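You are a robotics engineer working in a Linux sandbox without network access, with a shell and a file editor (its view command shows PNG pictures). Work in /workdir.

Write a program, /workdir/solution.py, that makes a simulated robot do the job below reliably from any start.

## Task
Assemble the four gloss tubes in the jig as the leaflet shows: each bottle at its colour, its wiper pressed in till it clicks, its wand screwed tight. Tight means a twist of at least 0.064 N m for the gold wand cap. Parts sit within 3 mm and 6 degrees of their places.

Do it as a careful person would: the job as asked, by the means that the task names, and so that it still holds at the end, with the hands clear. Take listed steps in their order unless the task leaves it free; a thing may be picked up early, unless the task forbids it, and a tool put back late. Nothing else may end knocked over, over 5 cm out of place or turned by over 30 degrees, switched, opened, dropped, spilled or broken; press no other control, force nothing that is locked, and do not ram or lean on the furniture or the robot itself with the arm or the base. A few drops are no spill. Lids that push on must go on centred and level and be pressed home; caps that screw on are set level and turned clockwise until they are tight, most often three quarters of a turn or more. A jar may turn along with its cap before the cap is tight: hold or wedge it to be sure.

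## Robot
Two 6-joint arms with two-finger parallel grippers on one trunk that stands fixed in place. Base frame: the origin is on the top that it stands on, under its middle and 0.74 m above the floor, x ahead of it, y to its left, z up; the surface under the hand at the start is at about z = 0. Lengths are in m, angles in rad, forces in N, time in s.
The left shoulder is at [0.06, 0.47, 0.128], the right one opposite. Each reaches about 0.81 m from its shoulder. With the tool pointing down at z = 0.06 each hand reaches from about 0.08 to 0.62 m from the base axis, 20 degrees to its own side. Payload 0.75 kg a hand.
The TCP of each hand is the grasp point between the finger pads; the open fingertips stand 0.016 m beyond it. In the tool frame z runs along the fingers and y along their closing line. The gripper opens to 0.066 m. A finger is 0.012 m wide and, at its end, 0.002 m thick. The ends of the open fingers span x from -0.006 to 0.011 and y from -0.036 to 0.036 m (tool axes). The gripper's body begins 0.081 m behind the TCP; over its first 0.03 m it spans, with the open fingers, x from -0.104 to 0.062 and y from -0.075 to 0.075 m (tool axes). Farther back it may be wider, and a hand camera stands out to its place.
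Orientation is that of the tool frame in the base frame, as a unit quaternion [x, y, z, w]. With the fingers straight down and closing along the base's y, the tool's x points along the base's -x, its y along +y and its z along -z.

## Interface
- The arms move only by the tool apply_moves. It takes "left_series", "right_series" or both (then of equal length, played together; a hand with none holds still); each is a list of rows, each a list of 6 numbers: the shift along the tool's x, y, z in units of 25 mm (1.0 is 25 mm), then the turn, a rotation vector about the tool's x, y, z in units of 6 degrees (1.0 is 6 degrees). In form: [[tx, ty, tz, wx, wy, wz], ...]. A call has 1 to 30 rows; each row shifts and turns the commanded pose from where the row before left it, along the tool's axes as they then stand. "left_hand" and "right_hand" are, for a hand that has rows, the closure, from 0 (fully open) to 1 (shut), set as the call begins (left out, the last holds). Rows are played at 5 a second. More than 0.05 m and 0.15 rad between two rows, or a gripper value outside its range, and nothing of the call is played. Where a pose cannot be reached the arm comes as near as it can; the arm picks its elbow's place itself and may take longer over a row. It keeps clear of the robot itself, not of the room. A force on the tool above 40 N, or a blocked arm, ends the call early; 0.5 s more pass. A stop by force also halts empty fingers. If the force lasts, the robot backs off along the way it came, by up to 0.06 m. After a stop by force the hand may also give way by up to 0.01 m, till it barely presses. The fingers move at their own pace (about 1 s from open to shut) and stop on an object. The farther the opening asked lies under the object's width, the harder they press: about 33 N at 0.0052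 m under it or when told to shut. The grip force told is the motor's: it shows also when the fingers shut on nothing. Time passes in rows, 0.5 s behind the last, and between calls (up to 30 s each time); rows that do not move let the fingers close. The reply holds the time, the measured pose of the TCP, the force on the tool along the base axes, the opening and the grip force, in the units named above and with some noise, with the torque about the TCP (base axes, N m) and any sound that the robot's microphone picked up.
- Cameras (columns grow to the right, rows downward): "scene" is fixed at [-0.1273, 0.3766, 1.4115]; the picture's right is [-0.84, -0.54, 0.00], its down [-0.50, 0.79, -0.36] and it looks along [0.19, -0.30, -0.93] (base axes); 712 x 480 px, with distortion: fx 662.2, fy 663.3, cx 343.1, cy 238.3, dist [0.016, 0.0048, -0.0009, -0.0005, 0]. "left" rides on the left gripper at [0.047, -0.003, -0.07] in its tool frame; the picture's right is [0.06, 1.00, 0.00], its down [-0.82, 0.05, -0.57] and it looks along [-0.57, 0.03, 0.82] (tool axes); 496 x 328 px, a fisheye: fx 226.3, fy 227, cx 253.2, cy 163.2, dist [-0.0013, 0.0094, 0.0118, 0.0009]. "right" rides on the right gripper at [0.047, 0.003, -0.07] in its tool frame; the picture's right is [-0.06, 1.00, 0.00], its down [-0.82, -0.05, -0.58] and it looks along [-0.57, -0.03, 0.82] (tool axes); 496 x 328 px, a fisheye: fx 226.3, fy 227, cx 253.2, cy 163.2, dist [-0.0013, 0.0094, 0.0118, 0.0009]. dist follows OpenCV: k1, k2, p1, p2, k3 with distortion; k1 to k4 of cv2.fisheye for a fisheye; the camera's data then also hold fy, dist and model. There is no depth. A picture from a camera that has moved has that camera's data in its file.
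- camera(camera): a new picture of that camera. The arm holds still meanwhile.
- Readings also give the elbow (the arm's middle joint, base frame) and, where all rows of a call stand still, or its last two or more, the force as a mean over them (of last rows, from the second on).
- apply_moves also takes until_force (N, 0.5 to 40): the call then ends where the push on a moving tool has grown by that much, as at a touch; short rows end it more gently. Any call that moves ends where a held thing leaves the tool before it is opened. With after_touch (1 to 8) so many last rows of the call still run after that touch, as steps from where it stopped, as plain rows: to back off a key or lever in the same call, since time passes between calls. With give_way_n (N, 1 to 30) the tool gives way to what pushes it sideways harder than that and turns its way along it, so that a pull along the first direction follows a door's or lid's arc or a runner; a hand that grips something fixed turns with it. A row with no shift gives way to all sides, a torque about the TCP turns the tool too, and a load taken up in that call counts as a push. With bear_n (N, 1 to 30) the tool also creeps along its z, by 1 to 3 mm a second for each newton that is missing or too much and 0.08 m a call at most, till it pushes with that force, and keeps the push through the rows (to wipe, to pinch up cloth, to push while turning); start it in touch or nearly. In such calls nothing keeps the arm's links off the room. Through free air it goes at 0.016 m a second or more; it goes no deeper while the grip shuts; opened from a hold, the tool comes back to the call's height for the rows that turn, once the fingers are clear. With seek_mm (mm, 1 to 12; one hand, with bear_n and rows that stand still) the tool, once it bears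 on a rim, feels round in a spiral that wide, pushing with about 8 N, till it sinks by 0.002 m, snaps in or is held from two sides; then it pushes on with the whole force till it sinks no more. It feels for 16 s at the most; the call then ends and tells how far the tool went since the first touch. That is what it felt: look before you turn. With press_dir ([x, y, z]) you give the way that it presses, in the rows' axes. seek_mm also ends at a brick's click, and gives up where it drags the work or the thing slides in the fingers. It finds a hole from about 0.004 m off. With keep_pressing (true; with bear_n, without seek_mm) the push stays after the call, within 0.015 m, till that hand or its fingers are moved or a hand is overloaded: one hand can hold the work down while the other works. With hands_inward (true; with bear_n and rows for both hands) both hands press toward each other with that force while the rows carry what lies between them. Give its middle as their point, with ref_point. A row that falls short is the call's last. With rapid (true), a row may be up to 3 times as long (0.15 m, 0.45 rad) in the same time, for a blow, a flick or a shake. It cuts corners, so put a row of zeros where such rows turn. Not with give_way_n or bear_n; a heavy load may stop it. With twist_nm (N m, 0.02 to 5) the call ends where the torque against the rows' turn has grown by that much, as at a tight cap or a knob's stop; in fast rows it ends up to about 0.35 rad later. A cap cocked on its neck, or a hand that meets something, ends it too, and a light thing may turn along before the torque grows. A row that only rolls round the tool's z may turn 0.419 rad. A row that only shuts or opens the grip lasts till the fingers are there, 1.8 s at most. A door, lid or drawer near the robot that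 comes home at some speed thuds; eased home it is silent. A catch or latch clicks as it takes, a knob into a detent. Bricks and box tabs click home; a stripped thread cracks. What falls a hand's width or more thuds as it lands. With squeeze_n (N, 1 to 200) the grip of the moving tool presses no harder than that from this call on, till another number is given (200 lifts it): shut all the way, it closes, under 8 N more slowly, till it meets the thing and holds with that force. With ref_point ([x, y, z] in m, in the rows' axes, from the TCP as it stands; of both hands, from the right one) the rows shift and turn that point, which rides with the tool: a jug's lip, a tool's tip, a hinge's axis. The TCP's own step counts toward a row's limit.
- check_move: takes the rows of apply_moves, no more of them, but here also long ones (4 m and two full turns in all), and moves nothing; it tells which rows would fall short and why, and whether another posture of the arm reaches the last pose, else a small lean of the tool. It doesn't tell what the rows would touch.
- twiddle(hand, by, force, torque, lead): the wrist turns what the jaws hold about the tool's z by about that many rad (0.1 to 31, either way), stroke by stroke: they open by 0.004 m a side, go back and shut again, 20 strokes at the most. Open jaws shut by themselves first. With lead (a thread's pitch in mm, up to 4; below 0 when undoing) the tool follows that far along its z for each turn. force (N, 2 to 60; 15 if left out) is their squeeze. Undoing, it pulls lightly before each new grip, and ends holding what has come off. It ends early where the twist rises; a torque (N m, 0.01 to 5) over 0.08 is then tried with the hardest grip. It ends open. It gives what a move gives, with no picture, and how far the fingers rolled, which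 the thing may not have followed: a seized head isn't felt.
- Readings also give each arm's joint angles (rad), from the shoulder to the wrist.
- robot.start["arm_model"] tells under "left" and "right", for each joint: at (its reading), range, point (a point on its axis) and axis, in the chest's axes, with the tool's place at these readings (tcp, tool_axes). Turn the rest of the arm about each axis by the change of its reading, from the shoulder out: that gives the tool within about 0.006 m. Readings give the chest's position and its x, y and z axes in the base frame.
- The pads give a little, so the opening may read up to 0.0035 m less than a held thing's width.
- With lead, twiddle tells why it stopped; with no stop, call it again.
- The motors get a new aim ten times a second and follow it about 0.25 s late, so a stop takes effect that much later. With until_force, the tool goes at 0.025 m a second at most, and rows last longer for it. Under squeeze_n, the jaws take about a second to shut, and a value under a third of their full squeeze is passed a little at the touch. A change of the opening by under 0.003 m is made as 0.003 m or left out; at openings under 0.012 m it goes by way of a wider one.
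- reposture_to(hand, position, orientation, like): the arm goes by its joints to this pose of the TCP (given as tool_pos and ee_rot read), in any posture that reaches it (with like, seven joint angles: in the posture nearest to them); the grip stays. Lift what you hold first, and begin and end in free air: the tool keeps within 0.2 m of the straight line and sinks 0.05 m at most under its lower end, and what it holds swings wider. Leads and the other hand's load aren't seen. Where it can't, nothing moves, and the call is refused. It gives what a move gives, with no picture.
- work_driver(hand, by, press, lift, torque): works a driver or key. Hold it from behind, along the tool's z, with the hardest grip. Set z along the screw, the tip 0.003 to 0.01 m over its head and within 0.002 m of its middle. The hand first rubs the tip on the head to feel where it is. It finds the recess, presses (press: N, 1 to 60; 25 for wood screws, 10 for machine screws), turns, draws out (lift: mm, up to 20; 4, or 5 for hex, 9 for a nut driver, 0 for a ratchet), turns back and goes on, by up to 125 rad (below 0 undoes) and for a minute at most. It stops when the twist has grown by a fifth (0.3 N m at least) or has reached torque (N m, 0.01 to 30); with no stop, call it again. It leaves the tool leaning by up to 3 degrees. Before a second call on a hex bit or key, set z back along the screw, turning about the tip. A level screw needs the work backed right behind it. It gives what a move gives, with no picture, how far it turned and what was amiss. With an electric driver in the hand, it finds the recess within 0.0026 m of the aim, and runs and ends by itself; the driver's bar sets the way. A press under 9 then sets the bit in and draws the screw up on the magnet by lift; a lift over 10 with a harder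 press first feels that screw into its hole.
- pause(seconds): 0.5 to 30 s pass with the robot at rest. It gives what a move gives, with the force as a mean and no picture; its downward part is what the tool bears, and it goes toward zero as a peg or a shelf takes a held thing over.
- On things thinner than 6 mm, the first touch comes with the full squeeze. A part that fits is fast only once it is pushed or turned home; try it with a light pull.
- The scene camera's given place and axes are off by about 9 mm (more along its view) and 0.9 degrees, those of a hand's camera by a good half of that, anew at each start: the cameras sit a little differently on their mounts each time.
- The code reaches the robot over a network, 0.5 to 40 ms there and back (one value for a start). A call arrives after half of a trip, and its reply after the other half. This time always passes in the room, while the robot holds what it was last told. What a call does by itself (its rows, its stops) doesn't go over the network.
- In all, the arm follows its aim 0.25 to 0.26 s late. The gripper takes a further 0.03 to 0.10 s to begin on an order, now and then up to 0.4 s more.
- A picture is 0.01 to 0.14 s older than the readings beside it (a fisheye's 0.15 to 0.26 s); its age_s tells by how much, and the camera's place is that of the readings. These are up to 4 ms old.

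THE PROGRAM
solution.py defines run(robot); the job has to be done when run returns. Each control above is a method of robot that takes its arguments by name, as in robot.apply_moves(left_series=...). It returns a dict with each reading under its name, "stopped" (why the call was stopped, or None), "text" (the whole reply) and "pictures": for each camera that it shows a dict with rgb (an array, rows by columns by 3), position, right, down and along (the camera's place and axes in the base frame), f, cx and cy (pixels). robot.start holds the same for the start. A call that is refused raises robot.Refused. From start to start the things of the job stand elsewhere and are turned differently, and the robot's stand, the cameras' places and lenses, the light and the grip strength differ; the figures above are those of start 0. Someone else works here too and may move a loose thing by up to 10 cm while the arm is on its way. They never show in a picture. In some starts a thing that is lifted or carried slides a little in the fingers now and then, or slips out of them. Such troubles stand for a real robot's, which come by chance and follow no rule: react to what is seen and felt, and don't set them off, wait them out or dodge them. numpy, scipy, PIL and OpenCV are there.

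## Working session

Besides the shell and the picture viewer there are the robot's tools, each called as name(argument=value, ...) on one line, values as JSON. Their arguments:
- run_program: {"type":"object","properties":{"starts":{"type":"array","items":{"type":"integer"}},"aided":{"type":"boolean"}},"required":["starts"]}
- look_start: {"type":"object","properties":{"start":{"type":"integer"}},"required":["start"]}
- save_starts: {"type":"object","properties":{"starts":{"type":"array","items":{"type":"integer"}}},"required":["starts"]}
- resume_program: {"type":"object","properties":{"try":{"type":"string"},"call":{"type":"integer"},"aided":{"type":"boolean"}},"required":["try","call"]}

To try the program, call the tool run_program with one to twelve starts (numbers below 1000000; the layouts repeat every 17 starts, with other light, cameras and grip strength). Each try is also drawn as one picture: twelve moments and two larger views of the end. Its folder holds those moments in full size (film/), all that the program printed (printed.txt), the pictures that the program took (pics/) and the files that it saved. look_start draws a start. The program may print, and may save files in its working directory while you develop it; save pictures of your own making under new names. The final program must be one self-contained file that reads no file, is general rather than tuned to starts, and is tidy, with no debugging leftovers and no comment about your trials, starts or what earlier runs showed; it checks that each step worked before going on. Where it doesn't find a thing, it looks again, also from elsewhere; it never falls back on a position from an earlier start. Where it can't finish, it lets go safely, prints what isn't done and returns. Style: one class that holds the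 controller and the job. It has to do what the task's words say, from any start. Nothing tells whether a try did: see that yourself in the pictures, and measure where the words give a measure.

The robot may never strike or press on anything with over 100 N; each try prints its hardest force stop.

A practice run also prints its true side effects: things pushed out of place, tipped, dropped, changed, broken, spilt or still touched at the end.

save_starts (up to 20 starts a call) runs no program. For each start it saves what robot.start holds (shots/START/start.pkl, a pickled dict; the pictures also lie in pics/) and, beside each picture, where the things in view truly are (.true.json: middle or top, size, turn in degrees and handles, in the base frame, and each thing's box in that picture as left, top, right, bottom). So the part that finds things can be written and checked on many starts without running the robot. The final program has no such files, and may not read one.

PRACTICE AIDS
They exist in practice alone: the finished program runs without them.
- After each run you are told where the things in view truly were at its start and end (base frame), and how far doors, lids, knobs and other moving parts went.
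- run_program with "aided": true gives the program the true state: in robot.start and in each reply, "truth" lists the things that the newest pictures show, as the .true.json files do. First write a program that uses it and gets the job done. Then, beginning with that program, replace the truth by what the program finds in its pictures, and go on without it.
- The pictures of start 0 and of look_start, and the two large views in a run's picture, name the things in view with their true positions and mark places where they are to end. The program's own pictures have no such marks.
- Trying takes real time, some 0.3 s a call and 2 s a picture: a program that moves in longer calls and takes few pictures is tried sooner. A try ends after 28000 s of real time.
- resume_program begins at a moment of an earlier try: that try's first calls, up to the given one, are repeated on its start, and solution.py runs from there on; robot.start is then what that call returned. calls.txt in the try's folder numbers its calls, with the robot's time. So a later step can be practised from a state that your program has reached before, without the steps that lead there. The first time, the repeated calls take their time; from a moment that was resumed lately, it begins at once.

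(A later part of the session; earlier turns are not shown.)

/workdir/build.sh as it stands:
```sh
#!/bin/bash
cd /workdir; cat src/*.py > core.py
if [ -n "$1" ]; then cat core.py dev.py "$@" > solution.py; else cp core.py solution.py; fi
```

```bash
cd /workdir && cat src/60_seeing.py
```

```text
    # ------------------------------------------------------------ seeing

    def look(self, hand):
        """Takes a picture with a hand's camera, once the hand has come to rest."""
        self.rest()
        view = Record(hand=hand, joints=self.joints(hand), opening=self.opening(hand),
                      lens=self.robot.camera(camera=hand)["pictures"][hand])
        self.develop(view)
        return view

    def develop(self, view):
        arm = self.arms[view.hand]
        view.tool = forward(view.hand, view.joints + arm.offset)
        vars(view).update(picture_of(view.lens, arm.balance), pose=view.tool @ arm.mount)
        view.clear = clear_pixels(view, arm.mount, view.opening)

    def tour(self, hand, stations):
        """Takes pictures from those viewpoints that the hand can get to."""
        self.park(OTHER[hand])
        views = []
        for station in stations:
            goal = self.viewpoint(hand, *station)
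            if goal is not None:
                with contextlib.suppress(Setback):
                    self.travel(hand, goal, None if self.arms[hand].held else FULL_OPENING)
                    views.append(self.look(hand))
        return views

    def survey(self, hand, scatter=0.0):
        """Pictures of a hand's half of the mat."""
        targets = SURVEY * [1, SIDE[hand]] + self.random.uniform(-scatter, scatter, SURVEY.shape)
        return self.tour(hand, [(np.r_[target, 0], 0.29) for target in targets])

    def calibrate(self, scatter):
        """Surveys the mat, and finds from the fingers and the jig where the hands and their cameras truly are."""
        views, mounts = [], {}
        for hand, arm in self.arms.items():
            own = self.survey(hand, scatter)
            if len(own) < 4:
                raise Setback("the %s hand can't get to its viewpoints" % hand)
            mounts[hand] = fit_mount(hand, own)
            arm.mount, arm.balance = mounts[hand].pose, MAT_COLOUR / mat_colour([view.lens for view in own])
            for view in own:
                self.develop(view)
            views += own
        sightings = list(filter(None, (sight_jig(view, [0.27, 0], (0.22, 0.25)) for view in views)))
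        if not sightings:
            raise Setback("the jig is not in sight")
        jig = levelled(max(sightings, key=lambda seen: seen.worth).pose)
        for hand in reversed(SIDE):
            side = SIDE[hand]
            own = self.tour(hand, [(spot(jig, [0, 0.03 * side, 0.034]), reach, slant * DEG, side * bearing * DEG, side * heading * DEG)
                                   for reach, slant, bearing, heading in JIG_VIEWS])
            sightings += filter(None, (sight_jig(view, jig[:3, 3], (0.14, 0.14)) for view in own))
            views += own
        arms, jig, agreeing = adjust(sightings, mounts)
        if min(agreeing.values()) < 4 or sum(agreeing.values()) < 0.7 * len(sightings):
            raise Setback("the pictures of the jig don't agree")
        for hand, arm in self.arms.items():
            arm.offset, arm.mount = arms[hand]
        for view in views:
            self.develop(view)
        self.views, self.jig.pose, self.jig.seen = views, jig, True

    def search(self, views, thing, area):
        """Places where something like a thing shows within an area, the most convincing first."""
        large, places = thing.kind in FURNITURE, []
        furniture = [other for other in self.things if other.seen and other.kind in FURNITURE]
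        others = [(other.pieces, other.pose) for other in furniture]
        levels = [(0, area)]
        for other in [] if large else furniture:
            half = np.abs(other.pose[:2, :2]) @ other.pieces[0].half[:2] + 10 * MM
            corners = np.clip(other.pose[:2, 3] + [-half, half], *area)
            levels += [(level * MM, corners) for level in LEVELS.get(other.kind, ()) if np.ptp(corners, axis=0).min() > 0]
        cell = (6 if large else 2 if thing.kind == "wiper" else 2.5) * MM
        spread = np.array([10, 10, 1, 0.5, 0.5, 5] if large else [4, 4, 2, 5, 5, 10]) * MM_DEG
        for (level, corners), stances in itertools.product(levels, resting(thing.kind)):
            stances = raised(stances, level)
            if min(spot(stances[0], piece.middle)[2] for piece in thing.pieces) < 0:
                continue
            count = 4 if level or thing.kind in COLOURS else 10
            for score, T in sweep(views, TEMPLATES[thing.kind], stances, corners.mean(0), np.ptp(corners, axis=0) / 2, cell, count):
                centre, best = middle(thing.kind, T), best_views(views, thing.pieces, T, others)
                if best and rests_on(centre, level, others):
                    found = best_fit(best, thing.pieces, look_alikes(thing.kind, T), spread, thing.pieces[0].middle,
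                                     reaches=(10, 7, 5, 3, 2) if large else (4, 3, 2), others=others, sway=1)
                    places.append(Record(pose=supported(thing.kind, found.pose, T), worth=found.share ** 2 * np.sqrt(score), share=found.share, score=score))
        return sorted(places, key=lambda found: -found.worth)

    def missing(self, kind):
        return [thing for thing in self.things if thing.kind == kind and not thing.seen]

    def take_stock(self, views, area=AREA):
        """Searches an area for all things whose places aren't known. Gives the spots that would bear a closer look."""
        doubtful = []
        for kind in filter(self.missing, SHAPES):
            least, spots = {"wiper": 0.17, "wand": 0.14}.get(kind, 0.055) * 0.85 ** self.tries, []
            for found in self.search(views, self.missing(kind)[0], area):
                centre = middle(kind, found.pose)
                if (not self.missing(kind) or found.worth < 0.03
                        or any(distance(centre, other.pieces, other.pose) < 3 * MM for other in self.things if other.seen)):
                    continue
                if found.worth > least:
                    thing = min(self.missing(kind), key=lambda thing: 1 if thing.pose is None else norm(thing.pose[:3, 3] - centre))
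                    thing.pose, thing.seen = found.pose, True
                elif kind not in FURNITURE and all(norm(centre - other) > 0.08 for other in spots):
                    spots.append(centre)
            doubtful += [(kind, centre) for centre in spots[:3]]
        return doubtful

    def look_everywhere(self):
        self.views = [view for hand in SIDE for view in self.survey(hand, 0.03)]
        self.hints += self.take_stock(self.views)

    def follow_hints(self):
        """Takes a closer look at the spots where something has gone missing or was seen in doubt."""
        while self.hints:
            kind, centre = self.hints.pop(0)
            if self.missing(kind):
                hand = min(SIDE, key=lambda hand: norm(centre - SHOULDER[hand]) + 0.3 * bool(self.arms[hand].held))
                bearings = (np.array([0, 120, 240]) + self.random.uniform(0, 120)) * DEG
                views = self.tour(hand, [(centre * [1, 1, 0] + 0.03 * turn(Z, way)[:, 0], 0.22, 14 * DEG, way) for way in bearings])
                self.views = self.views[-33:] + views
                self.take_stock(views, centre[:2] + np.array([[-0.15], [0.15]]))

    def lose(self, thing):
        thing.seen = False
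        thing.doubts += 1
        self.hints.append((thing.kind, middle(thing.kind, thing.pose)))
        raise Setback("the %s is not where it was" % NAMES[thing.kind])

    def in_view(self, view, *left_out):
        """What may hide a thing in a view."""
        held = self.arms[view.hand].held
        return self.known(*left_out) + ([(held.pieces, view.tool @ held.grip)] if held else [])

    def see_again(self, view, thing, shifts=(-5 * MM, 0, 5 * MM)):
        """Measures a thing's place anew in a close view. Tells whether it is there."""
        lying = abs(thing.pose[2, 2]) < 0.7
        spread = np.array([4, 4, 1.2, 2.5, 2.5, 6] if lying else [4, 4, 0.7, 0.5, 0.5, 6]) * MM_DEG
        starts = [shift @ T for T in look_alikes(thing.kind, thing.pose) for shift in pose(grid(shifts, shifts, [0]))]
        found = best_fit([view], thing.pieces, starts, spread, thing.pieces[0].middle,
                         reaches=(8, 5, 3, 2, 2), others=self.in_view(view, thing))
        there = found.share > 0.42 * 0.8 ** thing.doubts
        if there:
            thing.pose = found.pose
        return there

    def see_surroundings(self, view, thing):
        """Measures anew the things around a part that is to be taken, so that the fingers can keep clear of them."""
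        centre = middle(thing.kind, thing.pose)
        for other in self.things:
            if other.seen and other is not thing and distance(centre, other.pieces, other.pose) < 50 * MM:
                if other.kind in FURNITURE:
                    found = fit([view], other.pieces, other.pose, np.array([4, 4, 0.3, 0.1, 0.1, 1]) * MM_DEG,
                                pose(centre), (8, 5, 3, 2), self.in_view(view, other))
                    other.pose = found.pose if found.share > 0.4 else other.pose
                else:
                    self.see_again(view, other, (0,))

    def see_in_hand(self, view):
        """Measures how a part sits between the fingers, where it may have slid or swung."""
        held = self.arms[view.hand].held
        self.feel_held(view.hand)
        frame, spread = view.tool @ pose(held.hold.point), np.array([2, 0.7, 2, 1, 2, 1.5]) * MM_DEG

        def fitted(x, z, swing):
            T = nudged(view.tool @ held.grip, frame, np.array([x, 0, z, 0, swing, 0]) * MM_DEG)
            return fit([view], held.pieces, T, spread, frame, (7, 5, 3, 2, 2))

        found = fitted(0, 0, 0)
        if found.share < 0.47 and held.kind != "wiper":  # a wiper in the hand's shadow is too dim for a wider search
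            other = max(itertools.starmap(fitted, grid((0, -5, 5), (0, -5, 5), (0, -10, 10, -22, 22))), key=lambda other: other.share)
            found = other if other.share > max(found.share + 0.2, 0.55) else found
        if found.share > 0.25:
            held.grip = inv(view.tool) @ found.pose

    def see_tube(self, view, colour):
        """Measures the jig and one of its tubes in a close view. Gives the pose of that tube's foot."""
        starts = pose(grid((0, -7 * MM, 7 * MM), (0, -7 * MM, 7 * MM), [0])) @ levelled(self.jig.pose)
        found = best_fit([view], self.jig.pieces, starts, np.array([6, 6, 1.5, 0.5, 0.5, 2]) * MM_DEG, POCKETS[colour] + 24 * MM * UP,
                         reaches=(10, 7, 5, 3, 2, 2), others=self.in_view(view, self.jig))
        if found.share < 0.42 * 0.8 ** self.tries:
            self.lose(self.jig)
        self.jig.pose = found.pose
        foot, pieces = self.foot(colour), assembled(parts_of(colour, self.stages[colour]))
        if pieces:
            found = fit([view], pieces, foot, np.array([0.5, 0.5, 0.2, 0.4, 0.4, 1]) * MM_DEG, None, (3, 2, 2), self.in_view(view))
            foot = found.pose
        return foot

    def seated(self, view, colour, foot, stage):
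        """Whether the part that a tube gets at a stage shows in its place."""
        kind, height = parts_of(colour, stage)[-1]
        T, others = raised(foot, height), self.in_view(view)
        if kind == "wiper":  # its white flange covers the coloured rim of the neck
            ring = place(T, 6.9 * MM * turn(Z, np.arange(24) * 15 * DEG)[:, :, 0] + WIPER_TOP * UP)
            return np.median(sample(view.cues[CUES.index(colour)], project(view, ring))) < 0.3
        return fit([view], SHAPES[kind], T, np.array([1, 1, 1.5, 1.5, 1.5, 2]) * MM_DEG, None, (5, 3, 2), others).share > 0.3

    def feel_held(self, hand):
        """Makes sure that the fingers still hold their part."""
        arm = self.arms[hand]
        if self.opening(hand) < 0.4 * arm.held.hold.width:
            part, arm.held = arm.held, None
            part.pose = self.tool(hand) @ part.grip
            self.things.append(part)
            self.lose(part)
```

```bash
cd /workdir && cat src/70_job.py; cat dev.py j0.py
```

```text
    # ------------------------------------------------------------ handling

    def foot(self, colour):
        return self.jig.pose @ pose(POCKETS[colour])

    def set_stage(self, colour, stage):
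        self.stages[colour] = stage
        self.jig.pieces = SHAPES["jig"] + [piece for colour, stage in self.stages.items()
                                           for piece in moved(assembled(parts_of(colour, stage)), POCKETS[colour])]

    def go_over(self, hand, T, rise, point=PAD, **options):
        """Brings the tool exactly over T; straight, unless it has far to turn."""
        T = raised(T, rise)
        if np.abs(self.posture(hand, T) - self.joints(hand)).max() > 0.5:
            self.travel(hand, self.posture(hand, raised(T, max(self.tool(hand)[2, 3] - T[2, 3], 0))))
        if not self.glide(hand, T):
            raise Setback("the %s arm was stopped" % hand)
        self.settle(hand, T, point, **options)

    def rise(self, hand, height):
        """Lifts the tool straight up, as far as the arm reaches."""
        postures = self.posture(hand, raised(self.tool(hand), np.linspace(0, height, int(height / (20 * MM)) + 2)))
        limit = min(joint_room(postures[0]), 0) - 0.08
        return self.follow(hand, [postures[0], *itertools.takewhile(lambda q: joint_room(q) > limit, postures[1:])][1:] or postures[:1],
                           learn=False)

    def take(self, part, grasp):
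        """Picks a part up, looking at it twice on the way down."""
        hand, way = grasp.hand, HANDLING[part.kind]
        self.park(OTHER[hand])
        self.travel(hand, grasp.top, grasp.hold.opening)
        view = self.look(hand)
        if not self.see_again(view, part):
            self.lose(part)
        self.see_surroundings(view, part)
        takes = self.choices(hand, part.kind, part.pose, LIFT, ignore=part, stay=2)
        grasp = self.best_grasp(hand, part.kind, takes, grasp.leaves)
        if np.isinf(grasp.cost):
            raise Setback("there is no room to take the %s" % NAMES[part.kind])
        if abs(grasp.hold.opening - self.opening(hand)) > 3 * MM:
            self.fingers(hand, grasp.hold.opening)
        relative = inv(part.pose) @ grasp.tool
        self.go_over(hand, grasp.tool, way.clear + 3 * MM, slack=(1.5 * MM, 2 * MM))
        if not self.see_again(self.look(hand), part, (-2.5 * MM, 0, 2.5 * MM)):
            self.lose(part)
        tool = part.pose @ relative
        self.go_over(hand, tool, way.clear)
        if not self.glide(hand, tool, learn=False) or self.miss(hand, tool)[2] < -5 * MM:
            raise Setback("the fingers met something beside the %s" % NAMES[part.kind])
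        self.settle(hand, tool, slack=(MM, 1.2 * MM), tries=2)
        self.fingers(hand, 0, squeeze_n=way.squeeze)
        if not -5.5 * MM < self.opening(hand) - grasp.hold.width < 1.5 * MM:
            self.fingers(hand, grasp.hold.opening)
            self.lose(part)
        self.things = [thing for thing in self.things if thing is not part]
        self.arms[hand].held, part.hold, part.grip, part.doubts = part, grasp.hold, inv(grasp.hold.tool), 0
        self.rise(hand, LIFT[-1])
        self.feel_held(hand)

    def best_release(self, hand, places, rises, stay=0.1):
        """The best tool pose for leaving the held part in one of some poses, or None."""
        held = self.arms[hand].held
        tools = np.concatenate([T @ yaws(HANDLING[held.kind].step) @ inv(held.grip) for T in places])
        ways = self.approaches(hand, tools, rises, (held.hold.opening, held.hold.width), stay=stay)
        return tools[np.argmin(ways.cost)] if np.isfinite(ways.cost.min()) else None

    def let_go(self, hand, rise):
        arm = self.arms[hand]
        self.feel_held(hand)
        self.fingers(hand, arm.held.hold.opening)
        part, arm.held = arm.held, None
        self.rise(hand, rise)
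        return part

    def put_down(self, hand, places=None):
        """Sets the held part on the bare mat."""
        held = self.arms[hand].held
        places = places or self.resting_places(held.kind, self.tool(hand)[:3, 3] * [1, 1, 0])
        tool = self.best_release(hand, places, LIFT) if places else None
        if tool is None:
            raise Setback("there is no place to set the %s down" % NAMES[held.kind])
        self.park(OTHER[hand])
        self.travel(hand, self.posture(hand, raised(tool, LIFT[-1])))
        T = tool @ held.grip
        self.see_in_hand(self.look(hand))
        tool = T @ inv(held.grip)
        self.go_over(hand, tool, 10 * MM)
        self.glide(hand, raised(tool, -1.5 * MM), step=4 * MM, learn=False)
        self.let_go(hand, LIFT[-1])
        held.pose, held.doubts = T, 0
        self.things.append(held)

    def fetch(self, kind, seat, rises):
        """Gets a part of a kind into a hand so that it can go to its seat, by way of the mat if it must."""
        if not any(thing.kind == kind and thing.seen for thing in self.things):
            self.look_everywhere()
            self.follow_hints()
        parts = [thing for thing in self.things if thing.kind == kind and thing.seen]
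        if not parts:
            raise Setback("no %s is in sight" % NAMES[kind])
        leaves = {hand: self.choices(hand, kind, seat, rises) for hand in SIDE}
        takes = [(part, hand, self.choices(hand, kind, part.pose, LIFT, ignore=part)) for part in parts for hand in SIDE]
        part, grasp = min(((part, self.best_grasp(hand, kind, take, leaves[hand])) for part, hand, take in takes),
                          key=lambda pair: pair[1].cost + pair[0].doubts)
        cost, relay = grasp.cost, None
        for T in self.resting_places(kind, (middle(kind, part.pose) + seat[:3, 3]) * [0.5, 0.5, 0]) if cost > 7 else []:
            halfway = {hand: self.choices(hand, kind, T, LIFT) for hand in SIDE}
            onward = min(self.best_grasp(hand, kind, halfway[hand], leaves[hand]).cost for hand in SIDE)
            for other, hand, take in takes if onward < 5 else []:
                first = self.best_grasp(hand, kind, take, halfway[hand])
                if first.cost + onward < cost + (0 if relay is not None else 3):
                    cost, part, grasp, relay = first.cost + onward, other, first, T
            if relay is not None and cost < 8:
                break
        if np.isinf(cost):
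            for part in parts:
                part.seen = False
            raise Setback("no %s can be taken where it lies" % NAMES[kind])
        self.take(part, grasp)
        if relay is not None:
            self.put_down(grasp.hand, [relay])

    def lower(self, hand, tool, way):
        """Feels the held part down to its seat; where it lands on the rim, it tries a little to each side."""
        tip = spot(self.arms[hand].held.grip, way.foot * UP)
        ahead = unit(tool[:3, 0] * [1, 1, 0])
        for shift in [0 * UP, *(2.5 * MM * turn(Z, np.array([0, 180, 60, 240, 120, 300]) * DEG) @ ahead)]:
            T = pose(shift) @ tool
            self.go_over(hand, T, way.entry + 4 * MM, tip)
            for rise in way.way_in:
                moving = self.glide(hand, raised(T, rise), step=6 * MM, learn=False)
                self.feel_held(hand)
                height = -self.miss(hand, T, tip)[2]
                if not moving or height > rise + 3.5 * MM:
                    break
            if height < way.home:
                return True
            self.rise(hand, way.entry + 5 * MM - height)
        return False

    def insert(self, colour):
        """Takes a tube to its next stage by putting in its bottle, its wiper or its wand."""
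        stage = self.stages[colour] + 1
        kind, height = parts_of(colour, stage)[-1]
        way, seat = HANDLING[kind], raised(self.foot(colour), height)
        rises = np.linspace(way.way_in[-1] + 7 * MM, way.entry + 45 * MM, 5)
        for hand, arm in self.arms.items():
            if arm.held and (arm.held.kind != kind or arm.held.doubts or self.best_release(hand, [seat], rises) is None):
                self.put_down(hand)
        hand = next((hand for hand, arm in self.arms.items() if arm.held), None)
        if hand is None:
            self.fetch(kind, seat, rises)
            return
        held = self.arms[hand].held
        self.park(OTHER[hand])
        self.travel(hand, self.posture(hand, raised(self.best_release(hand, [seat], rises), rises[-1])))
        for looks in range(4):
            view = self.look(hand)
            self.see_in_hand(view)
            seat = self.see_tube(view, colour) @ pose(height * UP)
            tool = self.best_release(hand, [seat], rises, stay=3)
            if tool is None:
                held.doubts += 1
                raise Setback("the %s has slid in the fingers" % NAMES[kind])
            tip = spot(held.grip, way.foot * UP)
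            if looks and norm(self.miss(hand, tool, tip)[:2]) < 3 * MM:
                break
            self.go_over(hand, tool, way.entry + 10 * MM, tip, slack=(1.5 * MM, 2 * MM))
        clicks = self.clicks
        if not self.lower(hand, tool, way):
            held.doubts += 1
            raise Setback("the %s doesn't go in" % NAMES[kind])
        self.let_go(hand, way.clear + 20 * MM)
        self.set_stage(colour, WIPER_HOME if kind == "wiper" and self.clicks > clicks else stage)
        self.check_tube(self.look(hand), colour)

    def check_tube(self, view, colour):
        """Makes sure that a tube's last part is in its place. Gives the pose of the tube's foot."""
        foot, stage = self.see_tube(view, colour), self.stages[colour]
        if not self.seated(view, colour, foot, stage):
            kind = parts_of(colour, stage)[-1][0]
            self.set_stage(colour, {"wiper": BOTTLE_IN, "wand": WIPER_HOME}.get(kind, EMPTY))
            self.things.append(Record(kind=kind, pieces=SHAPES[kind], pose=foot, seen=False, doubts=0))
            self.lose(self.things[-1])
        return foot

    def come_down_on(self, colour, height, point, opening):
        """Brings the better placed hand straight over a tube. Gives it, and its pose with a point of it at that height."""
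        def options(foot):
            return foot @ pose(height * UP) @ yaws(15) @ pose(R=TOOL_DOWN) @ pose(-point)

        rises = np.array([4, 10, 40]) * MM
        hand, ways = min(((hand, self.approaches(hand, options(self.foot(colour)), rises, opening)) for hand in SIDE),
                         key=lambda pair: pair[1].cost.min())
        if np.isinf(ways.cost.min()):
            raise Setback("no hand gets straight over the %s tube" % colour)
        i = np.argmin(ways.cost + self.random.uniform(0, self.tries, len(ways.cost)))
        self.park(OTHER[hand])
        self.travel(hand, ways.tops[i], 40 * MM)
        self.go_over(hand, options(self.check_tube(self.look(hand), colour))[i], 20 * MM, point, slack=(1.5 * MM, 2 * MM))
        return hand, options(self.see_tube(self.look(hand), colour))[i]

    def press(self, colour):
        """Pushes a wiper's flange down with both fingertips until it clicks."""
        hand, tool = self.come_down_on(colour, parts_of(colour, WIPER_IN)[-1][1] + WIPER_TOP, PAD, 10 * MM)
        self.fingers(hand, 9.5 * MM)
        self.go_over(hand, tool, 5 * MM)
        clicks = self.clicks
        for depth in np.array([0, 6, 11, 15, 19, 23, 27, 31]) * MM:
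            if not self.glide(hand, raised(tool, -depth), step=1, learn=False) or self.clicks > clicks:
                break
        self.rise(hand, 40 * MM)
        if self.clicks == clicks:
            raise Setback("the %s tube's wiper didn't click" % colour)
        self.set_stage(colour, WIPER_HOME)

    def twist(self, hand):
        """The torque that resists a clockwise turn of the hand."""
        return self.reading[hand + "_moment"][2]

    def screw(self, colour):
        """Turns a wand's cap clockwise, stroke by stroke, until the twist shows that it is tight."""
        opening = 37 * MM
        hand, tool = self.come_down_on(colour, parts_of(colour, WAND_IN)[-1][1] + CAP_TOP - MM, np.zeros(3), opening)
        side = -SIDE[hand]  # the sign with which the last joint turns clockwise
        rolls = np.arange(-2.8, 2.81, 0.1) - side * self.posture(hand, tool)[5]
        free = self.clearance(hand, self.posture(hand, tool @ pose(R=turn(Z, rolls))), opening) > MM
        first, last = rolls[~free & (rolls < 0)].max(initial=rolls[0] - 0.1) + 0.1, rolls[~free & (rolls > 0)].min(initial=rolls[-1] + 0.1) - 0.1
        self.go_over(hand, tool, 0, np.zeros(3))
        start, turned, tight, friction = side * self.joints(hand)[5], 0.0, False, []

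        def angle():
            return side * self.joints(hand)[5] - start

        while not tight and turned < 7 * np.pi and last - first > 0.8:
            self.fingers(hand, opening)
            self.roll(hand, first - angle())
            for _ in range(2):
                self.roll(hand, 0.05)
                friction.append(self.twist(hand))
            self.settle(hand, tool @ pose(min(turned / (2 * np.pi), 2) * PITCH * UP, turn(Z, angle())), np.zeros(3), (MM, 1.5 * MM), 3)
            self.fingers(hand, 0, squeeze_n=22)  # so lightly that the fingers slip before the thread can strip
            twists = np.zeros(3)
            while not tight and angle() < last - 0.1 and 17 * MM < self.opening(hand) < 24 * MM:
                step = 0.1 if twists.max() > TIGHT_TWIST else min(last - angle(), 0.33)
                self.roll(hand, step, step * PITCH / (2 * np.pi))
                turned += step
                twists = np.r_[twists[1:], self.twist(hand) - np.mean(friction)]
                tight = twists.min() > TIGHT_TWIST and twists.mean() > 1.6 * TIGHT_TWIST
            if not 17 * MM < self.opening(hand) < 24 * MM:
                break
        self.fingers(hand, opening)
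        self.rise(hand, 45 * MM)
        if not tight:
            raise Setback("the %s tube's cap didn't come tight" % colour)
        self.set_stage(colour, TIGHT)
        view = self.look(hand)
        if not self.seated(view, colour, self.see_tube(view, colour), TIGHT):
            self.set_stage(colour, WAND_IN)
            raise Setback("the %s tube's cap isn't down" % colour)

    # ------------------------------------------------------------ the whole job

    def prepare(self):
        """Calibrates, and finds the furniture and the parts."""
        for hand in sorted(SIDE, key=lambda hand: -abs(self.tool(hand)[1, 3])):
            self.park(hand)
        self.calibrate(0.03 * bool(self.tries))
        self.hints = self.take_stock(self.views)
        if not all(thing.seen for thing in self.things if thing.kind in FURNITURE):
            self.look_everywhere()
        self.unseen = []

    def advance(self, colour):
        """Works on a tube until it is at its next stage."""
        stage = self.stages[colour]
        self.follow_hints()
        if not self.jig.seen:
            self.look_everywhere()
        if not self.jig.seen:
            raise Setback("the jig is not in sight")
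        if stage in (WIPER_IN, WAND_IN):
            self.empty_hands()
            (self.press if stage == WIPER_IN else self.screw)(colour)
        for _ in range(5):
            if self.stages[colour] == stage:
                self.insert(colour)

    def empty_hands(self):
        for hand, arm in self.arms.items():
            if arm.held:
                self.put_down(hand)

    def recover(self):
        """After a setback: notes what has slipped from the fingers, and lifts the hands away from the work."""
        for hand, arm in self.arms.items():
            if arm.held:
                with contextlib.suppress(Setback):
                    self.feel_held(hand)
            lowest = min(spot(self.tool(hand), PAD)[2], spot(self.tool(hand) @ arm.held.grip, HANDLING[arm.held.kind].foot * UP)[2] if arm.held else 1)
            if lowest < 0.12:
                self.rise(hand, 0.125 - lowest)

    def attempt(self, step, *arguments):
        """Runs a step, and tells whether it went without a setback."""
        try:
            step(*arguments)
            return True
        except (Setback, self.robot.Refused) as setback:
            print("Setback:", setback)
        with contextlib.suppress(Setback, self.robot.Refused):
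            self.recover()
        return False

    def run(self):
        for self.tries in range(3):
            if self.attempt(self.prepare):
                break
        failures = collections.Counter()
        while not self.unseen:
            pending = [(stage, failures[colour, stage] // 3, order, colour) for order, (colour, stage) in enumerate(self.stages.items())
                       if stage < TIGHT and failures[colour, stage] < 7]
            if not pending:
                break
            stage, *_, colour = min(pending)
            self.tries = failures[colour, stage]
            self.attempt(self.advance, colour)
            failures[colour, stage] += self.stages[colour] <= stage
        self.attempt(self.empty_hands)
        for hand in SIDE:
            self.attempt(self.park, hand)
        for colour, stage in self.stages.items():
            print("The %s tube is %s." % (colour, "finished" if stage == TIGHT else "not finished: " + TO_DO[stage]))


def run(robot):
    GlossTubeJob(robot).run()


# ---- development harness (not part of the final program)
import pickle, time, traceback, copy, functools
class Recorder:
    def __init__(s,robot):
        s._r=robot; s.start=robot.start; s.Refused=robot.Refused; s.log=[('start',{},s.slim(robot.start),None)]; s.truth=robot.start.get('truth'); s.job=None
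        s.snaps=[]; s.t=0; s.depth=0; s.fits=[]; s.t0=time.process_time()
    def slim(s,r):
        r=dict(r); r['pictures']={k:{a:b for a,b in p.items() if a!='rgb'} for k,p in (r.get('pictures') or {}).items()}; return r
    def __getattr__(s,name):
        def call(**kw):
            try: r=getattr(s._r,name)(**kw)
            except s.Refused as e: s.note('# REFUSED',name,str(e)[:200]); raise
            if r.get('truth'): s.truth=r['truth']
            s.log.append((name,kw,s.slim(r),None)); s.t=r.get('t',s.t)
            for p in (r.get('pictures') or {}).values(): p['call']=len(s.log)-1
            if name!='camera':
                extra=[l for l in r['text'].split('\n') if not l.startswith(('t:','left_','right_','chest','stops so')) and 'allow a turn' not in l]
                if r.get('stopped') or extra: s.note('#',r['stopped'],extra)
            return r
        return call
    def note(s,*a):
        with open('dev.txt','a') as f: print('%4d %4.0f %4.0f'%(len(s.log)-1,s.t,time.process_time()-s.t0),'  '*s.depth,*a,file=f)
def small_view(v): return Record(hand=v.hand,joints=v.joints,opening=v.opening,lens={a:b for a,b in v.lens.items() if a!='rgb'})
def state_of(job):
    def thing(t): return {k:v for k,v in vars(t).items() if k!='pieces'}
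    return copy.deepcopy(dict(arms={h:{**vars(a),'held':thing(a.held) if a.held else None} for h,a in job.arms.items()},things=[thing(t) for t in job.things],
        stages=job.stages,unseen=bool(job.unseen),views=[small_view(v) for v in job.views],tries=job.tries,hints=job.hints,clicks=job.clicks,
        reading={k:v for k,v in job.reading.items() if k not in('pictures','truth','arm_model')}))
CENTRE={'wiper':.00625,'wand':-.0125,'jig':.017,'rack':.034,'board':.008,'leaflet':.133}
def versus(rec,kind,T):
    "estimate minus truth, mm"
    c=spot(T,[0,0,CENTRE.get(kind,.0365)]); key={'wand':'wand cap','wiper':'wiper','rack':'rack','jig':'jig','board':'board','leaflet':'leaflet'}.get(kind,kind+' gloss')
    L=[t for t in rec.truth or [] if key in t['name']]
    if not L: return 'at %s'%(c*1e3)
    t=min(L,key=lambda t:norm(t['centre']-c)); s='err %s tilt %.0f/%.0f'%((c-t['centre'])*1e3,np.degrees(np.arccos(np.clip(T[2,2],-1,1))),t['tilt'])
    if kind in COLOURS or kind in FURNITURE: s+=' yaw %.1f'%((np.degrees(np.arctan2(T[1,0],T[0,0]))-t['yaw']+45)%90-45)
    return s
def instrument(job,rec):
    g=globals(); plain=g['fit']
    def fit_(*a,**k): r=plain(*a,**k); rec.fits.append(r); return r
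    g['fit']=fit_
    def show(a):
        if isinstance(a,str): return a
        if isinstance(a,Record) and hasattr(a,'kind'): return '%s@%s'%(a.kind,None if a.pose is None else np.round(middle(a.kind,a.pose)*1e3))
        if isinstance(a,Record) and hasattr(a,'hold'):
            return '%s a%.0f h%.0f o%.0f lean%.0f side%.0f c%.1f'%(a.hand,np.degrees(np.arccos(-a.hold.tool[2,2])),spot(a.hold.tool,a.hold.point)[2]*1e3,a.hold.opening*1e3,np.degrees(np.arccos(-a.tool[2,2])),np.degrees(np.arcsin(a.tool[2,1])),a.cost)
        return ''
    def wrap(name,after=None,enter=False,snap=False):
        f=getattr(job,name,None)
        if f is None: return
        def w(*a,**k):
            if enter: rec.note(name,*filter(None,map(show,a)))
            if snap:
                rec.snaps.append((len(rec.log)-1,name,state_of(job),[small_view(x) if hasattr(x,'lens') else ('thing',[t is x for t in job.things].index(True)) if any(t is x for t in job.things) else x if isinstance(x,(str,int,float,tuple,np.ndarray)) else None for x in a]))
            n=len(rec.fits); rec.depth+=enter
            try: r=f(*a,**k)
            except Setback as e:
                if enter or after: rec.note('!!',name,e,'shares',np.round([100*x.share for x in rec.fits[n:]][-9:]) if after else '')
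                raise
            finally: rec.depth-=enter
            if after:
                F=rec.fits[n:]; b=max(F,key=lambda x:x.share) if F else None
                rec.note(name,after(r,*a),'sh %.2f/%d last %.2f/%d n%d'%(b.share,b.shown,F[-1].share,F[-1].shown,len(F)) if F else '')
            if not rec.depth or name in('take_stock',): del rec.fits[:]
            return r
        setattr(job,name,w)
    for n in ('advance',): wrap(n,enter=True,snap=True)
    for n in ('prepare','take','put_down','fetch','press','screw','recover','look_everywhere','lower'): wrap(n,enter=True)
    H=lambda v:job.arms[v.hand].held
    wrap('calibrate',lambda r,*a:' '.join('%s off %s mount %s'%(h,x.offset*1e3,(x.mount[:3,3]-CAMERA_MOUNT[h][:3,3])*1e3) for h,x in job.arms.items())+' jig '+versus(rec,'jig',job.jig.pose))
    wrap('take_stock',lambda r,*a:'missing %s hints %s'%([t.kind for t in job.things if not t.seen],[(k,c*1e3) for k,c in r]),snap=True)
    wrap('see_again',lambda r,v,t,*a:'%s %s %s'%(t.kind,r,versus(rec,t.kind,t.pose)),snap=True)
    def in_hand(r,v):
        h=H(v); d=h.grip@h.hold.tool; return '%s slid %s %s | %s w%.1f'%(h.kind,(spot(d,h.hold.point)-h.hold.point)*1e3,np.degrees(rotvec(d[:3,:3])),versus(rec,h.kind,v.tool@h.grip),v.opening*1e3)
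    wrap('see_in_hand',in_hand,snap=True)
    wrap('see_tube',lambda r,v,c:'%s %s'%(c,versus(rec,c,r) if job.stages[c] else versus(rec,'jig',job.jig.pose)),snap=True)
    wrap('seated',lambda r,v,c,f,s:'%s %s %s'%(c,s,r),snap=True)
    wrap('settle',lambda r,h,T,p=PAD,*a:'%s'%(job.miss(h,T,p)/MM_DEG))
    wrap('fingers',lambda r,h,o:'%.0f -> %.1f'%(o*1e3,job.opening(h)*1e3))
    wrap('roll',lambda r,h,a,*x:'%.2f %s q6 %.2f twist %.2f'%(a,r,job.joints(h)[5],job.twist(h)))
    glide=job.glide
    def glide_(h,T,*a,**k):
        r=glide(h,T,*a,**k)
        if k.get('learn') is False: rec.note('push',r,job.miss(h,T)[:3]*1e3,'F',np.array(job.reading[h+'_ft_force']))
        return r
    job.glide=glide_
def run(robot):
    np.set_printoptions(precision=1,suppress=True,linewidth=250)
    rec=Recorder(robot); job=GlossTubeJob(rec); rec.job=job; instrument(job,rec)
    try: main(job,rec)
    except Exception: rec.note(traceback.format_exc()); raise
    finally:
        rec.snaps.append((len(rec.log)-1,'end',state_of(job),[])); rec.note('end')
        pickle.dump(rec.log,open('log.pkl','wb')); pickle.dump(rec.snaps,open('snaps.pkl','wb'))
def main(job,rec): job.run()
```

```bash
cd /workdir && ./build.sh j0.py && python -c "import solution"
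```

```text
(no output)
```

run_program(starts=[1,2,4,5,6,7,8,10,12,13,14,16], aided=true)

```text
start 1: the simulator could not run this start; take another

start 2: the simulator could not run this start; take another

start 4: the simulator could not run this start; take another

start 5: the program ran to its end; ended at 1381 s after 931 calls; force stops 0; side effects: none; picture: runs/013_start5/film.png
truly, at the start (base frame, m): capping jig middle [0.218, 0.023, 0.017], turned -90.0 degrees; pink gloss bottle middle [0.331, 0.189, 0.037], turned -1.0 degrees; red gloss bottle middle [0.192, 0.301, 0.043], turned -83.0 degrees; orange gloss bottle middle [0.199, 0.238, 0.043], turned -83.0 degrees; purple gloss bottle middle [0.255, 0.309, 0.043], turned -83.0 degrees; neck wiper middle [0.133, -0.107, 0.006], turned 71.0 degrees; gold wand cap middle [0.372, -0.242, 0.011], turned 112.0 degrees; neck wiper middle [0.105, -0.231, 0.006], turned -34.0 degrees; gold wand cap middle [0.294, 0.096, 0.011], turned -30.0 degrees; neck wiper middle [0.108, -0.276, 0.006], turned -105.0 degrees; gold wand cap middle [0.1, -0.198, 0.011], turned 46.0 degrees; neck wiper middle [0.165, -0.301, 0.014], turned -167.0 degrees; gold wand cap middle [0.368, -0.093, 0.011], turned 30.0 degrees; gloss tube leaflet middle [0.482, 0.017, 0.133], turned -85.0 degrees; wand rack middle [0.214, -0.248, 0.034], turned -91.0 degrees; black air hose middle [0.393, -0.345, 0.004]
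truly, at the end (base frame, m): capping jig middle [0.218, 0.023, 0.017], turned -90.0 degrees; pink gloss bottle middle [0.226, 0.11, 0.047], turned 0.0 degrees; red gloss bottle middle [0.226, 0.052, 0.047], turned -91.0 degrees; orange gloss bottle middle [0.226, -0.006, 0.047], turned -90.0 degrees; purple gloss bottle middle [0.226, -0.064, 0.047], turned 179.0 degrees; gold wand cap middle [0.226, 0.052, 0.061], turned -100.0 degrees; gold wand cap middle [0.226, 0.11, 0.061], turned 172.0 degrees; gold wand cap middle [0.226, -0.006, 0.061], turned 158.0 degrees; gold wand cap middle [0.226, -0.064, 0.061], turned 49.0 degrees; wand rack middle [0.214, -0.248, 0.034], turned -91.0 degrees; bottle board middle [0.225, 0.275, 0.008], turned -82.0 degrees; blue air hose middle [0.393, 0.391, 0.004]; black air hose middle [0.393, -0.345, 0.004]; black hose plug middle [0.371, -0.457, 0.007], turned 0.0 degrees; blue hose plug middle [0.371, 0.502, 0.007], turned 180.0 degrees; black hose plug middle [0.415, -0.457, 0.007], turned 0.0 degrees
Setback: the wiper is not where it was
The purple tube is finished.
The orange tube is finished.
The red tube is finished.
The pink tube is finished.

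start 6: the simulator could not run this start; take another

start 7: the simulator could not run this start; take another

start 8: the simulator could not run this start; take another

start 10: the simulator could not run this start; take another

start 12: the program ran to its end; ended at 1356 s after 928 calls; force stops 0; side effects: none; picture: runs/013_start12/film.png
truly, at the start (base frame, m): capping jig middle [0.268, 0.023, 0.017], turned -90.0 degrees; pink gloss bottle middle [0.347, 0.118, 0.037], turned 178.0 degrees; red gloss bottle middle [0.256, 0.294, 0.043], turned -90.0 degrees; orange gloss bottle middle [0.145, 0.072, 0.037], turned 76.0 degrees; purple gloss bottle middle [0.32, 0.294, 0.043], turned -90.0 degrees; neck wiper middle [0.278, -0.201, 0.014], turned 88.0 degrees; gold wand cap middle [0.274, -0.116, 0.011], turned 99.0 degrees; neck wiper middle [0.236, -0.258, 0.014], turned 34.0 degrees; gold wand cap middle [0.356, -0.314, 0.011], turned -6.0 degrees; neck wiper middle [0.18, -0.279, 0.006], turned -133.0 degrees; gold wand cap middle [0.352, -0.379, 0.01], turned 18.0 degrees; neck wiper middle [0.264, -0.338, 0.014], turned 77.0 degrees; gold wand cap middle [0.182, -0.161, 0.01], turned -128.0 degrees; wand rack middle [0.288, -0.248, 0.034], turned -90.0 degrees; gloss tube leaflet middle [0.527, 0.003, 0.133], turned -105.0 degrees; bottle board middle [0.288, 0.262, 0.008], turned -90.0 degrees
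truly, at the end (base frame, m): capping jig middle [0.268, 0.023, 0.017], turned -90.0 degrees; pink gloss bottle middle [0.276, 0.11, 0.047], turned 180.0 degrees; red gloss bottle middle [0.276, 0.052, 0.047], turned -90.0 degrees; orange gloss bottle middle [0.276, -0.006, 0.047], turned 89.0 degrees; purple gloss bottle middle [0.276, -0.064, 0.047], turned 179.0 degrees; gold wand cap middle [0.276, 0.052, 0.061], turned 103.0 degrees; gold wand cap middle [0.276, 0.11, 0.061], turned -126.0 degrees; gold wand cap middle [0.276, -0.006, 0.061], turned -132.0 degrees; gold wand cap middle [0.276, -0.064, 0.061], turned -140.0 degrees; wand rack middle [0.287, -0.248, 0.034], turned -91.0 degrees; bottle board middle [0.287, 0.263, 0.008], turned -89.0 degrees; blue air hose middle [0.443, 0.391, 0.004]; black hose plug middle [0.421, -0.457, 0.007], turned 0.0 degrees; black air hose middle [0.443, -0.345, 0.004]; blue hose plug middle [0.421, 0.502, 0.007], turned 180.0 degrees; black hose plug middle [0.465, -0.457, 0.007], turned 0.0 degrees
Setback: the red bottle is not where it was
The purple tube is finished.
The orange tube is finished.
The red tube is finished.
The pink tube is finished.

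start 13: the program ran to its end; ended at 1325 s after 858 calls; force stops 0; side effects: none; picture: runs/013_start13/film.png
truly, at the start (base frame, m): capping jig middle [0.218, 0.023, 0.017], turned -90.0 degrees; pink gloss bottle middle [0.308, 0.246, 0.043], turned -54.0 degrees; red gloss bottle middle [0.01, 0.299, 0.037], turned -157.0 degrees; orange gloss bottle middle [0.07, 0.191, 0.037], turned -175.0 degrees; purple gloss bottle middle [0.271, 0.298, 0.043], turned -54.0 degrees; neck wiper middle [0.041, -0.155, 0.006], turned -134.0 degrees; gold wand cap middle [0.308, -0.265, 0.01], turned 99.0 degrees; neck wiper middle [0.123, -0.278, 0.006], turned -175.0 degrees; gold wand cap middle [0.281, -0.026, 0.01], turned -118.0 degrees; neck wiper middle [0.08, -0.325, 0.006], turned -18.0 degrees; gold wand cap middle [0.288, -0.409, 0.011], turned -88.0 degrees; neck wiper middle [0.143, -0.33, 0.006], turned 175.0 degrees; gold wand cap middle [0.193, -0.119, 0.011], turned 101.0 degrees; gloss tube leaflet middle [0.483, 0.042, 0.133], turned -91.0 degrees; wand rack middle [0.238, -0.248, 0.034], turned -90.0 degrees; bottle board middle [0.264, 0.253, 0.008], turned -54.0 degrees
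truly, at the end (base frame, m): capping jig middle [0.218, 0.023, 0.017], turned -90.0 degrees; pink gloss bottle middle [0.226, 0.11, 0.047], turned -91.0 degrees; red gloss bottle middle [0.226, 0.052, 0.047], turned 179.0 degrees; orange gloss bottle middle [0.226, -0.006, 0.047], turned -180.0 degrees; purple gloss bottle middle [0.226, -0.064, 0.047], turned -91.0 degrees; gold wand cap middle [0.226, 0.11, 0.061], turned -173.0 degrees; gold wand cap middle [0.226, -0.064, 0.061], turned 63.0 degrees; gold wand cap middle [0.226, -0.006, 0.061], turned -129.0 degrees; gold wand cap middle [0.226, 0.052, 0.061], turned -146.0 degrees; wand rack middle [0.238, -0.248, 0.034], turned -90.0 degrees; bottle board middle [0.262, 0.255, 0.008], turned -53.0 degrees; blue air hose middle [0.393, 0.39, 0.004]; black air hose middle [0.393, -0.345, 0.004]; black hose plug middle [0.371, -0.457, 0.007], turned 0.0 degrees; blue hose plug middle [0.371, 0.502, 0.007], turned 180.0 degrees; black hose plug middle [0.415, -0.457, 0.007], turned 0.0 degrees
Setback: the red bottle is not where it was
The purple tube is finished.
The orange tube is finished.
The red tube is finished.
The pink tube is finished.

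start 14: the simulator could not run this start; take another

start 16: the simulator could not run this start; take another
```

```bash
cd /workdir; ls -la runs/ | tail -20; for s in 1 2 4 5; do ls -la runs/013_start$s 2>/dev/null | head -20; done; free -g; df -h /workdir
```

```text
drwxr-xr-x  4 agent agent 4096 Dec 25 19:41 011_start29
drwxr-xr-x  4 agent agent 4096 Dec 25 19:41 011_start30
drwxr-xr-x  4 agent agent 4096 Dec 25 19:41 011_start31
drwxr-xr-x  4 agent agent 4096 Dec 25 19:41 011_start32
drwxr-xr-x  4 agent agent 4096 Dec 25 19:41 011_start33
drwxr-xr-x  4 agent agent 4096 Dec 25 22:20 012_start0
drwxr-xr-x  4 agent agent 4096 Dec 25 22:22 012_start3
drwxr-xr-x  4 agent agent 4096 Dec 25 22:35 012_start5
drwxr-xr-x  4 agent agent 4096 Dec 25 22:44 013_start1
drwxr-xr-x  4 agent agent 4096 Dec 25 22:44 013_start10
drwxr-xr-x  4 agent agent 4096 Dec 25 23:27 013_start12
drwxr-xr-x  4 agent agent 4096 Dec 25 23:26 013_start13
drwxr-xr-x  4 agent agent 4096 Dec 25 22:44 013_start14
drwxr-xr-x  4 agent agent 4096 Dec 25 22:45 013_start16
drwxr-xr-x  4 agent agent 4096 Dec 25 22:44 013_start2
drwxr-xr-x  4 agent agent 4096 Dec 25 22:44 013_start4
drwxr-xr-x  4 agent agent 4096 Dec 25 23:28 013_start5
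drwxr-xr-x  4 agent agent 4096 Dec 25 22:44 013_start6
drwxr-xr-x  4 agent agent 4096 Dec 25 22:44 013_start7
drwxr-xr-x  4 agent agent 4096 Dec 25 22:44 013_start8
total 108
drwxr-xr-x  4 agent agent  4096 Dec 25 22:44 .
drwxr-xr-x 46 agent agent  4096 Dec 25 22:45 ..
drwxr-xr-x  2 agent agent  4096 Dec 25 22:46 .link
-rw-r--r--  1 agent agent   265 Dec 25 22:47 dev.txt
drwxr-xr-x  2 agent agent  4096 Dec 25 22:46 pics
-rw-r--r--  1 agent agent     0 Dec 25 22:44 printed.txt
-rw-r--r--  1 agent agent 86330 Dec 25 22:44 solution.py
total 108
drwxr-xr-x  4 agent agent  4096 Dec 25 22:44 .
drwxr-xr-x 46 agent agent  4096 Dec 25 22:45 ..
drwxr-xr-x  2 agent agent  4096 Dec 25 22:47 .link
-rw-r--r--  1 agent agent   259 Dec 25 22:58 dev.txt
drwxr-xr-x  2 agent agent  4096 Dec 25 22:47 pics
-rw-r--r--  1 agent agent     0 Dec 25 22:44 printed.txt
-rw-r--r--  1 agent agent 86330 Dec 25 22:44 solution.py
total 108
drwxr-xr-x  4 agent agent  4096 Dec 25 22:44 .
drwxr-xr-x 46 agent agent  4096 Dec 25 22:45 ..
drwxr-xr-x  2 agent agent  4096 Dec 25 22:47 .link
-rw-r--r--  1 agent agent   265 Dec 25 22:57 dev.txt
drwxr-xr-x  2 agent agent  4096 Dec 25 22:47 pics
-rw-r--r--  1 agent agent     0 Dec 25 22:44 printed.txt
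-rw-r--r--  1 agent agent 86330 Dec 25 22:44 solution.py
total 8696
drwxr-xr-x  4 agent agent    4096 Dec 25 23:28 .
drwxr-xr-x 46 agent agent    4096 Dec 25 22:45 ..
-rw-r--r--  1 agent agent   21129 Jan  1  1970 calls.txt
-rw-r--r--  1 agent agent   43161 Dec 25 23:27 dev.txt
drwxr-xr-x  2 agent agent    4096 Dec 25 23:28 film
-rw-r--r--  1 agent agent 1384936 Jan  1  1970 film.png
-rw-r--r--  1 agent agent 3929634 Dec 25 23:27 log.pkl
drwxr-xr-x  2 agent agent   12288 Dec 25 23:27 pics
-rw-r--r--  1 agent agent     150 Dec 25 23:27 printed.txt
-rw-r--r--  1 agent agent 3388511 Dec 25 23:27 snaps.pkl
-rw-r--r--  1 agent agent   86330 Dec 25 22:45 solution.py
               total        used        free      shared  buff/cache   available
Mem:               3           0           3           0           0           3
Swap:              0           0           0
Filesystem      Size  Used Avail Use% Mounted on
/dev/vda        252G  2.6G   79G   4% /
```

```bash
cd /workdir && for s in 5 12 13; do echo == $s; grep -nE '!!|#' runs/013_start$s/dev.txt | cut -c1-220 | head -30; tail -1 runs/013_start$s/dev.txt; done
```

```text
== 5
181: 326  486  146        !! take the wiper is not where it was shares 
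182: 326  486  146      !! fetch the wiper is not where it was shares 
183: 326  486  146    !! advance the wiper is not where it was shares 
219: 382  574  159      # None ['heard: snap']
231: 397  593  162      # None ['heard: snap']
243: 413  618  164      # None ['heard: snap']
255: 429  637  166      # None ['heard: snap']
 931 1381  269  end
== 12
61: 160  248  115        !! take the red bottle is not where it was shares 
62: 160  248  115      !! fetch the red bottle is not where it was shares 
63: 160  248  115    !! advance the red bottle is not where it was shares 
212: 368  533  148      # None ['heard: snap']
224: 386  556  150      # None ['heard: snap']
235: 402  579  153      # None ['heard: snap']
247: 416  596  155      # None ['heard: snap']
 928 1356  270  end
== 13
56: 156  256  116        !! take the red bottle is not where it was shares 
57: 156  256  116      !! fetch the red bottle is not where it was shares 
58: 156  256  116    !! advance the red bottle is not where it was shares 
207: 336  524  148      # None ['heard: snap']
219: 348  541  150      # None ['heard: snap']
230: 360  560  153      # None ['heard: snap']
241: 375  579  155      # None ['heard: snap']
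 858 1325  274  end
```

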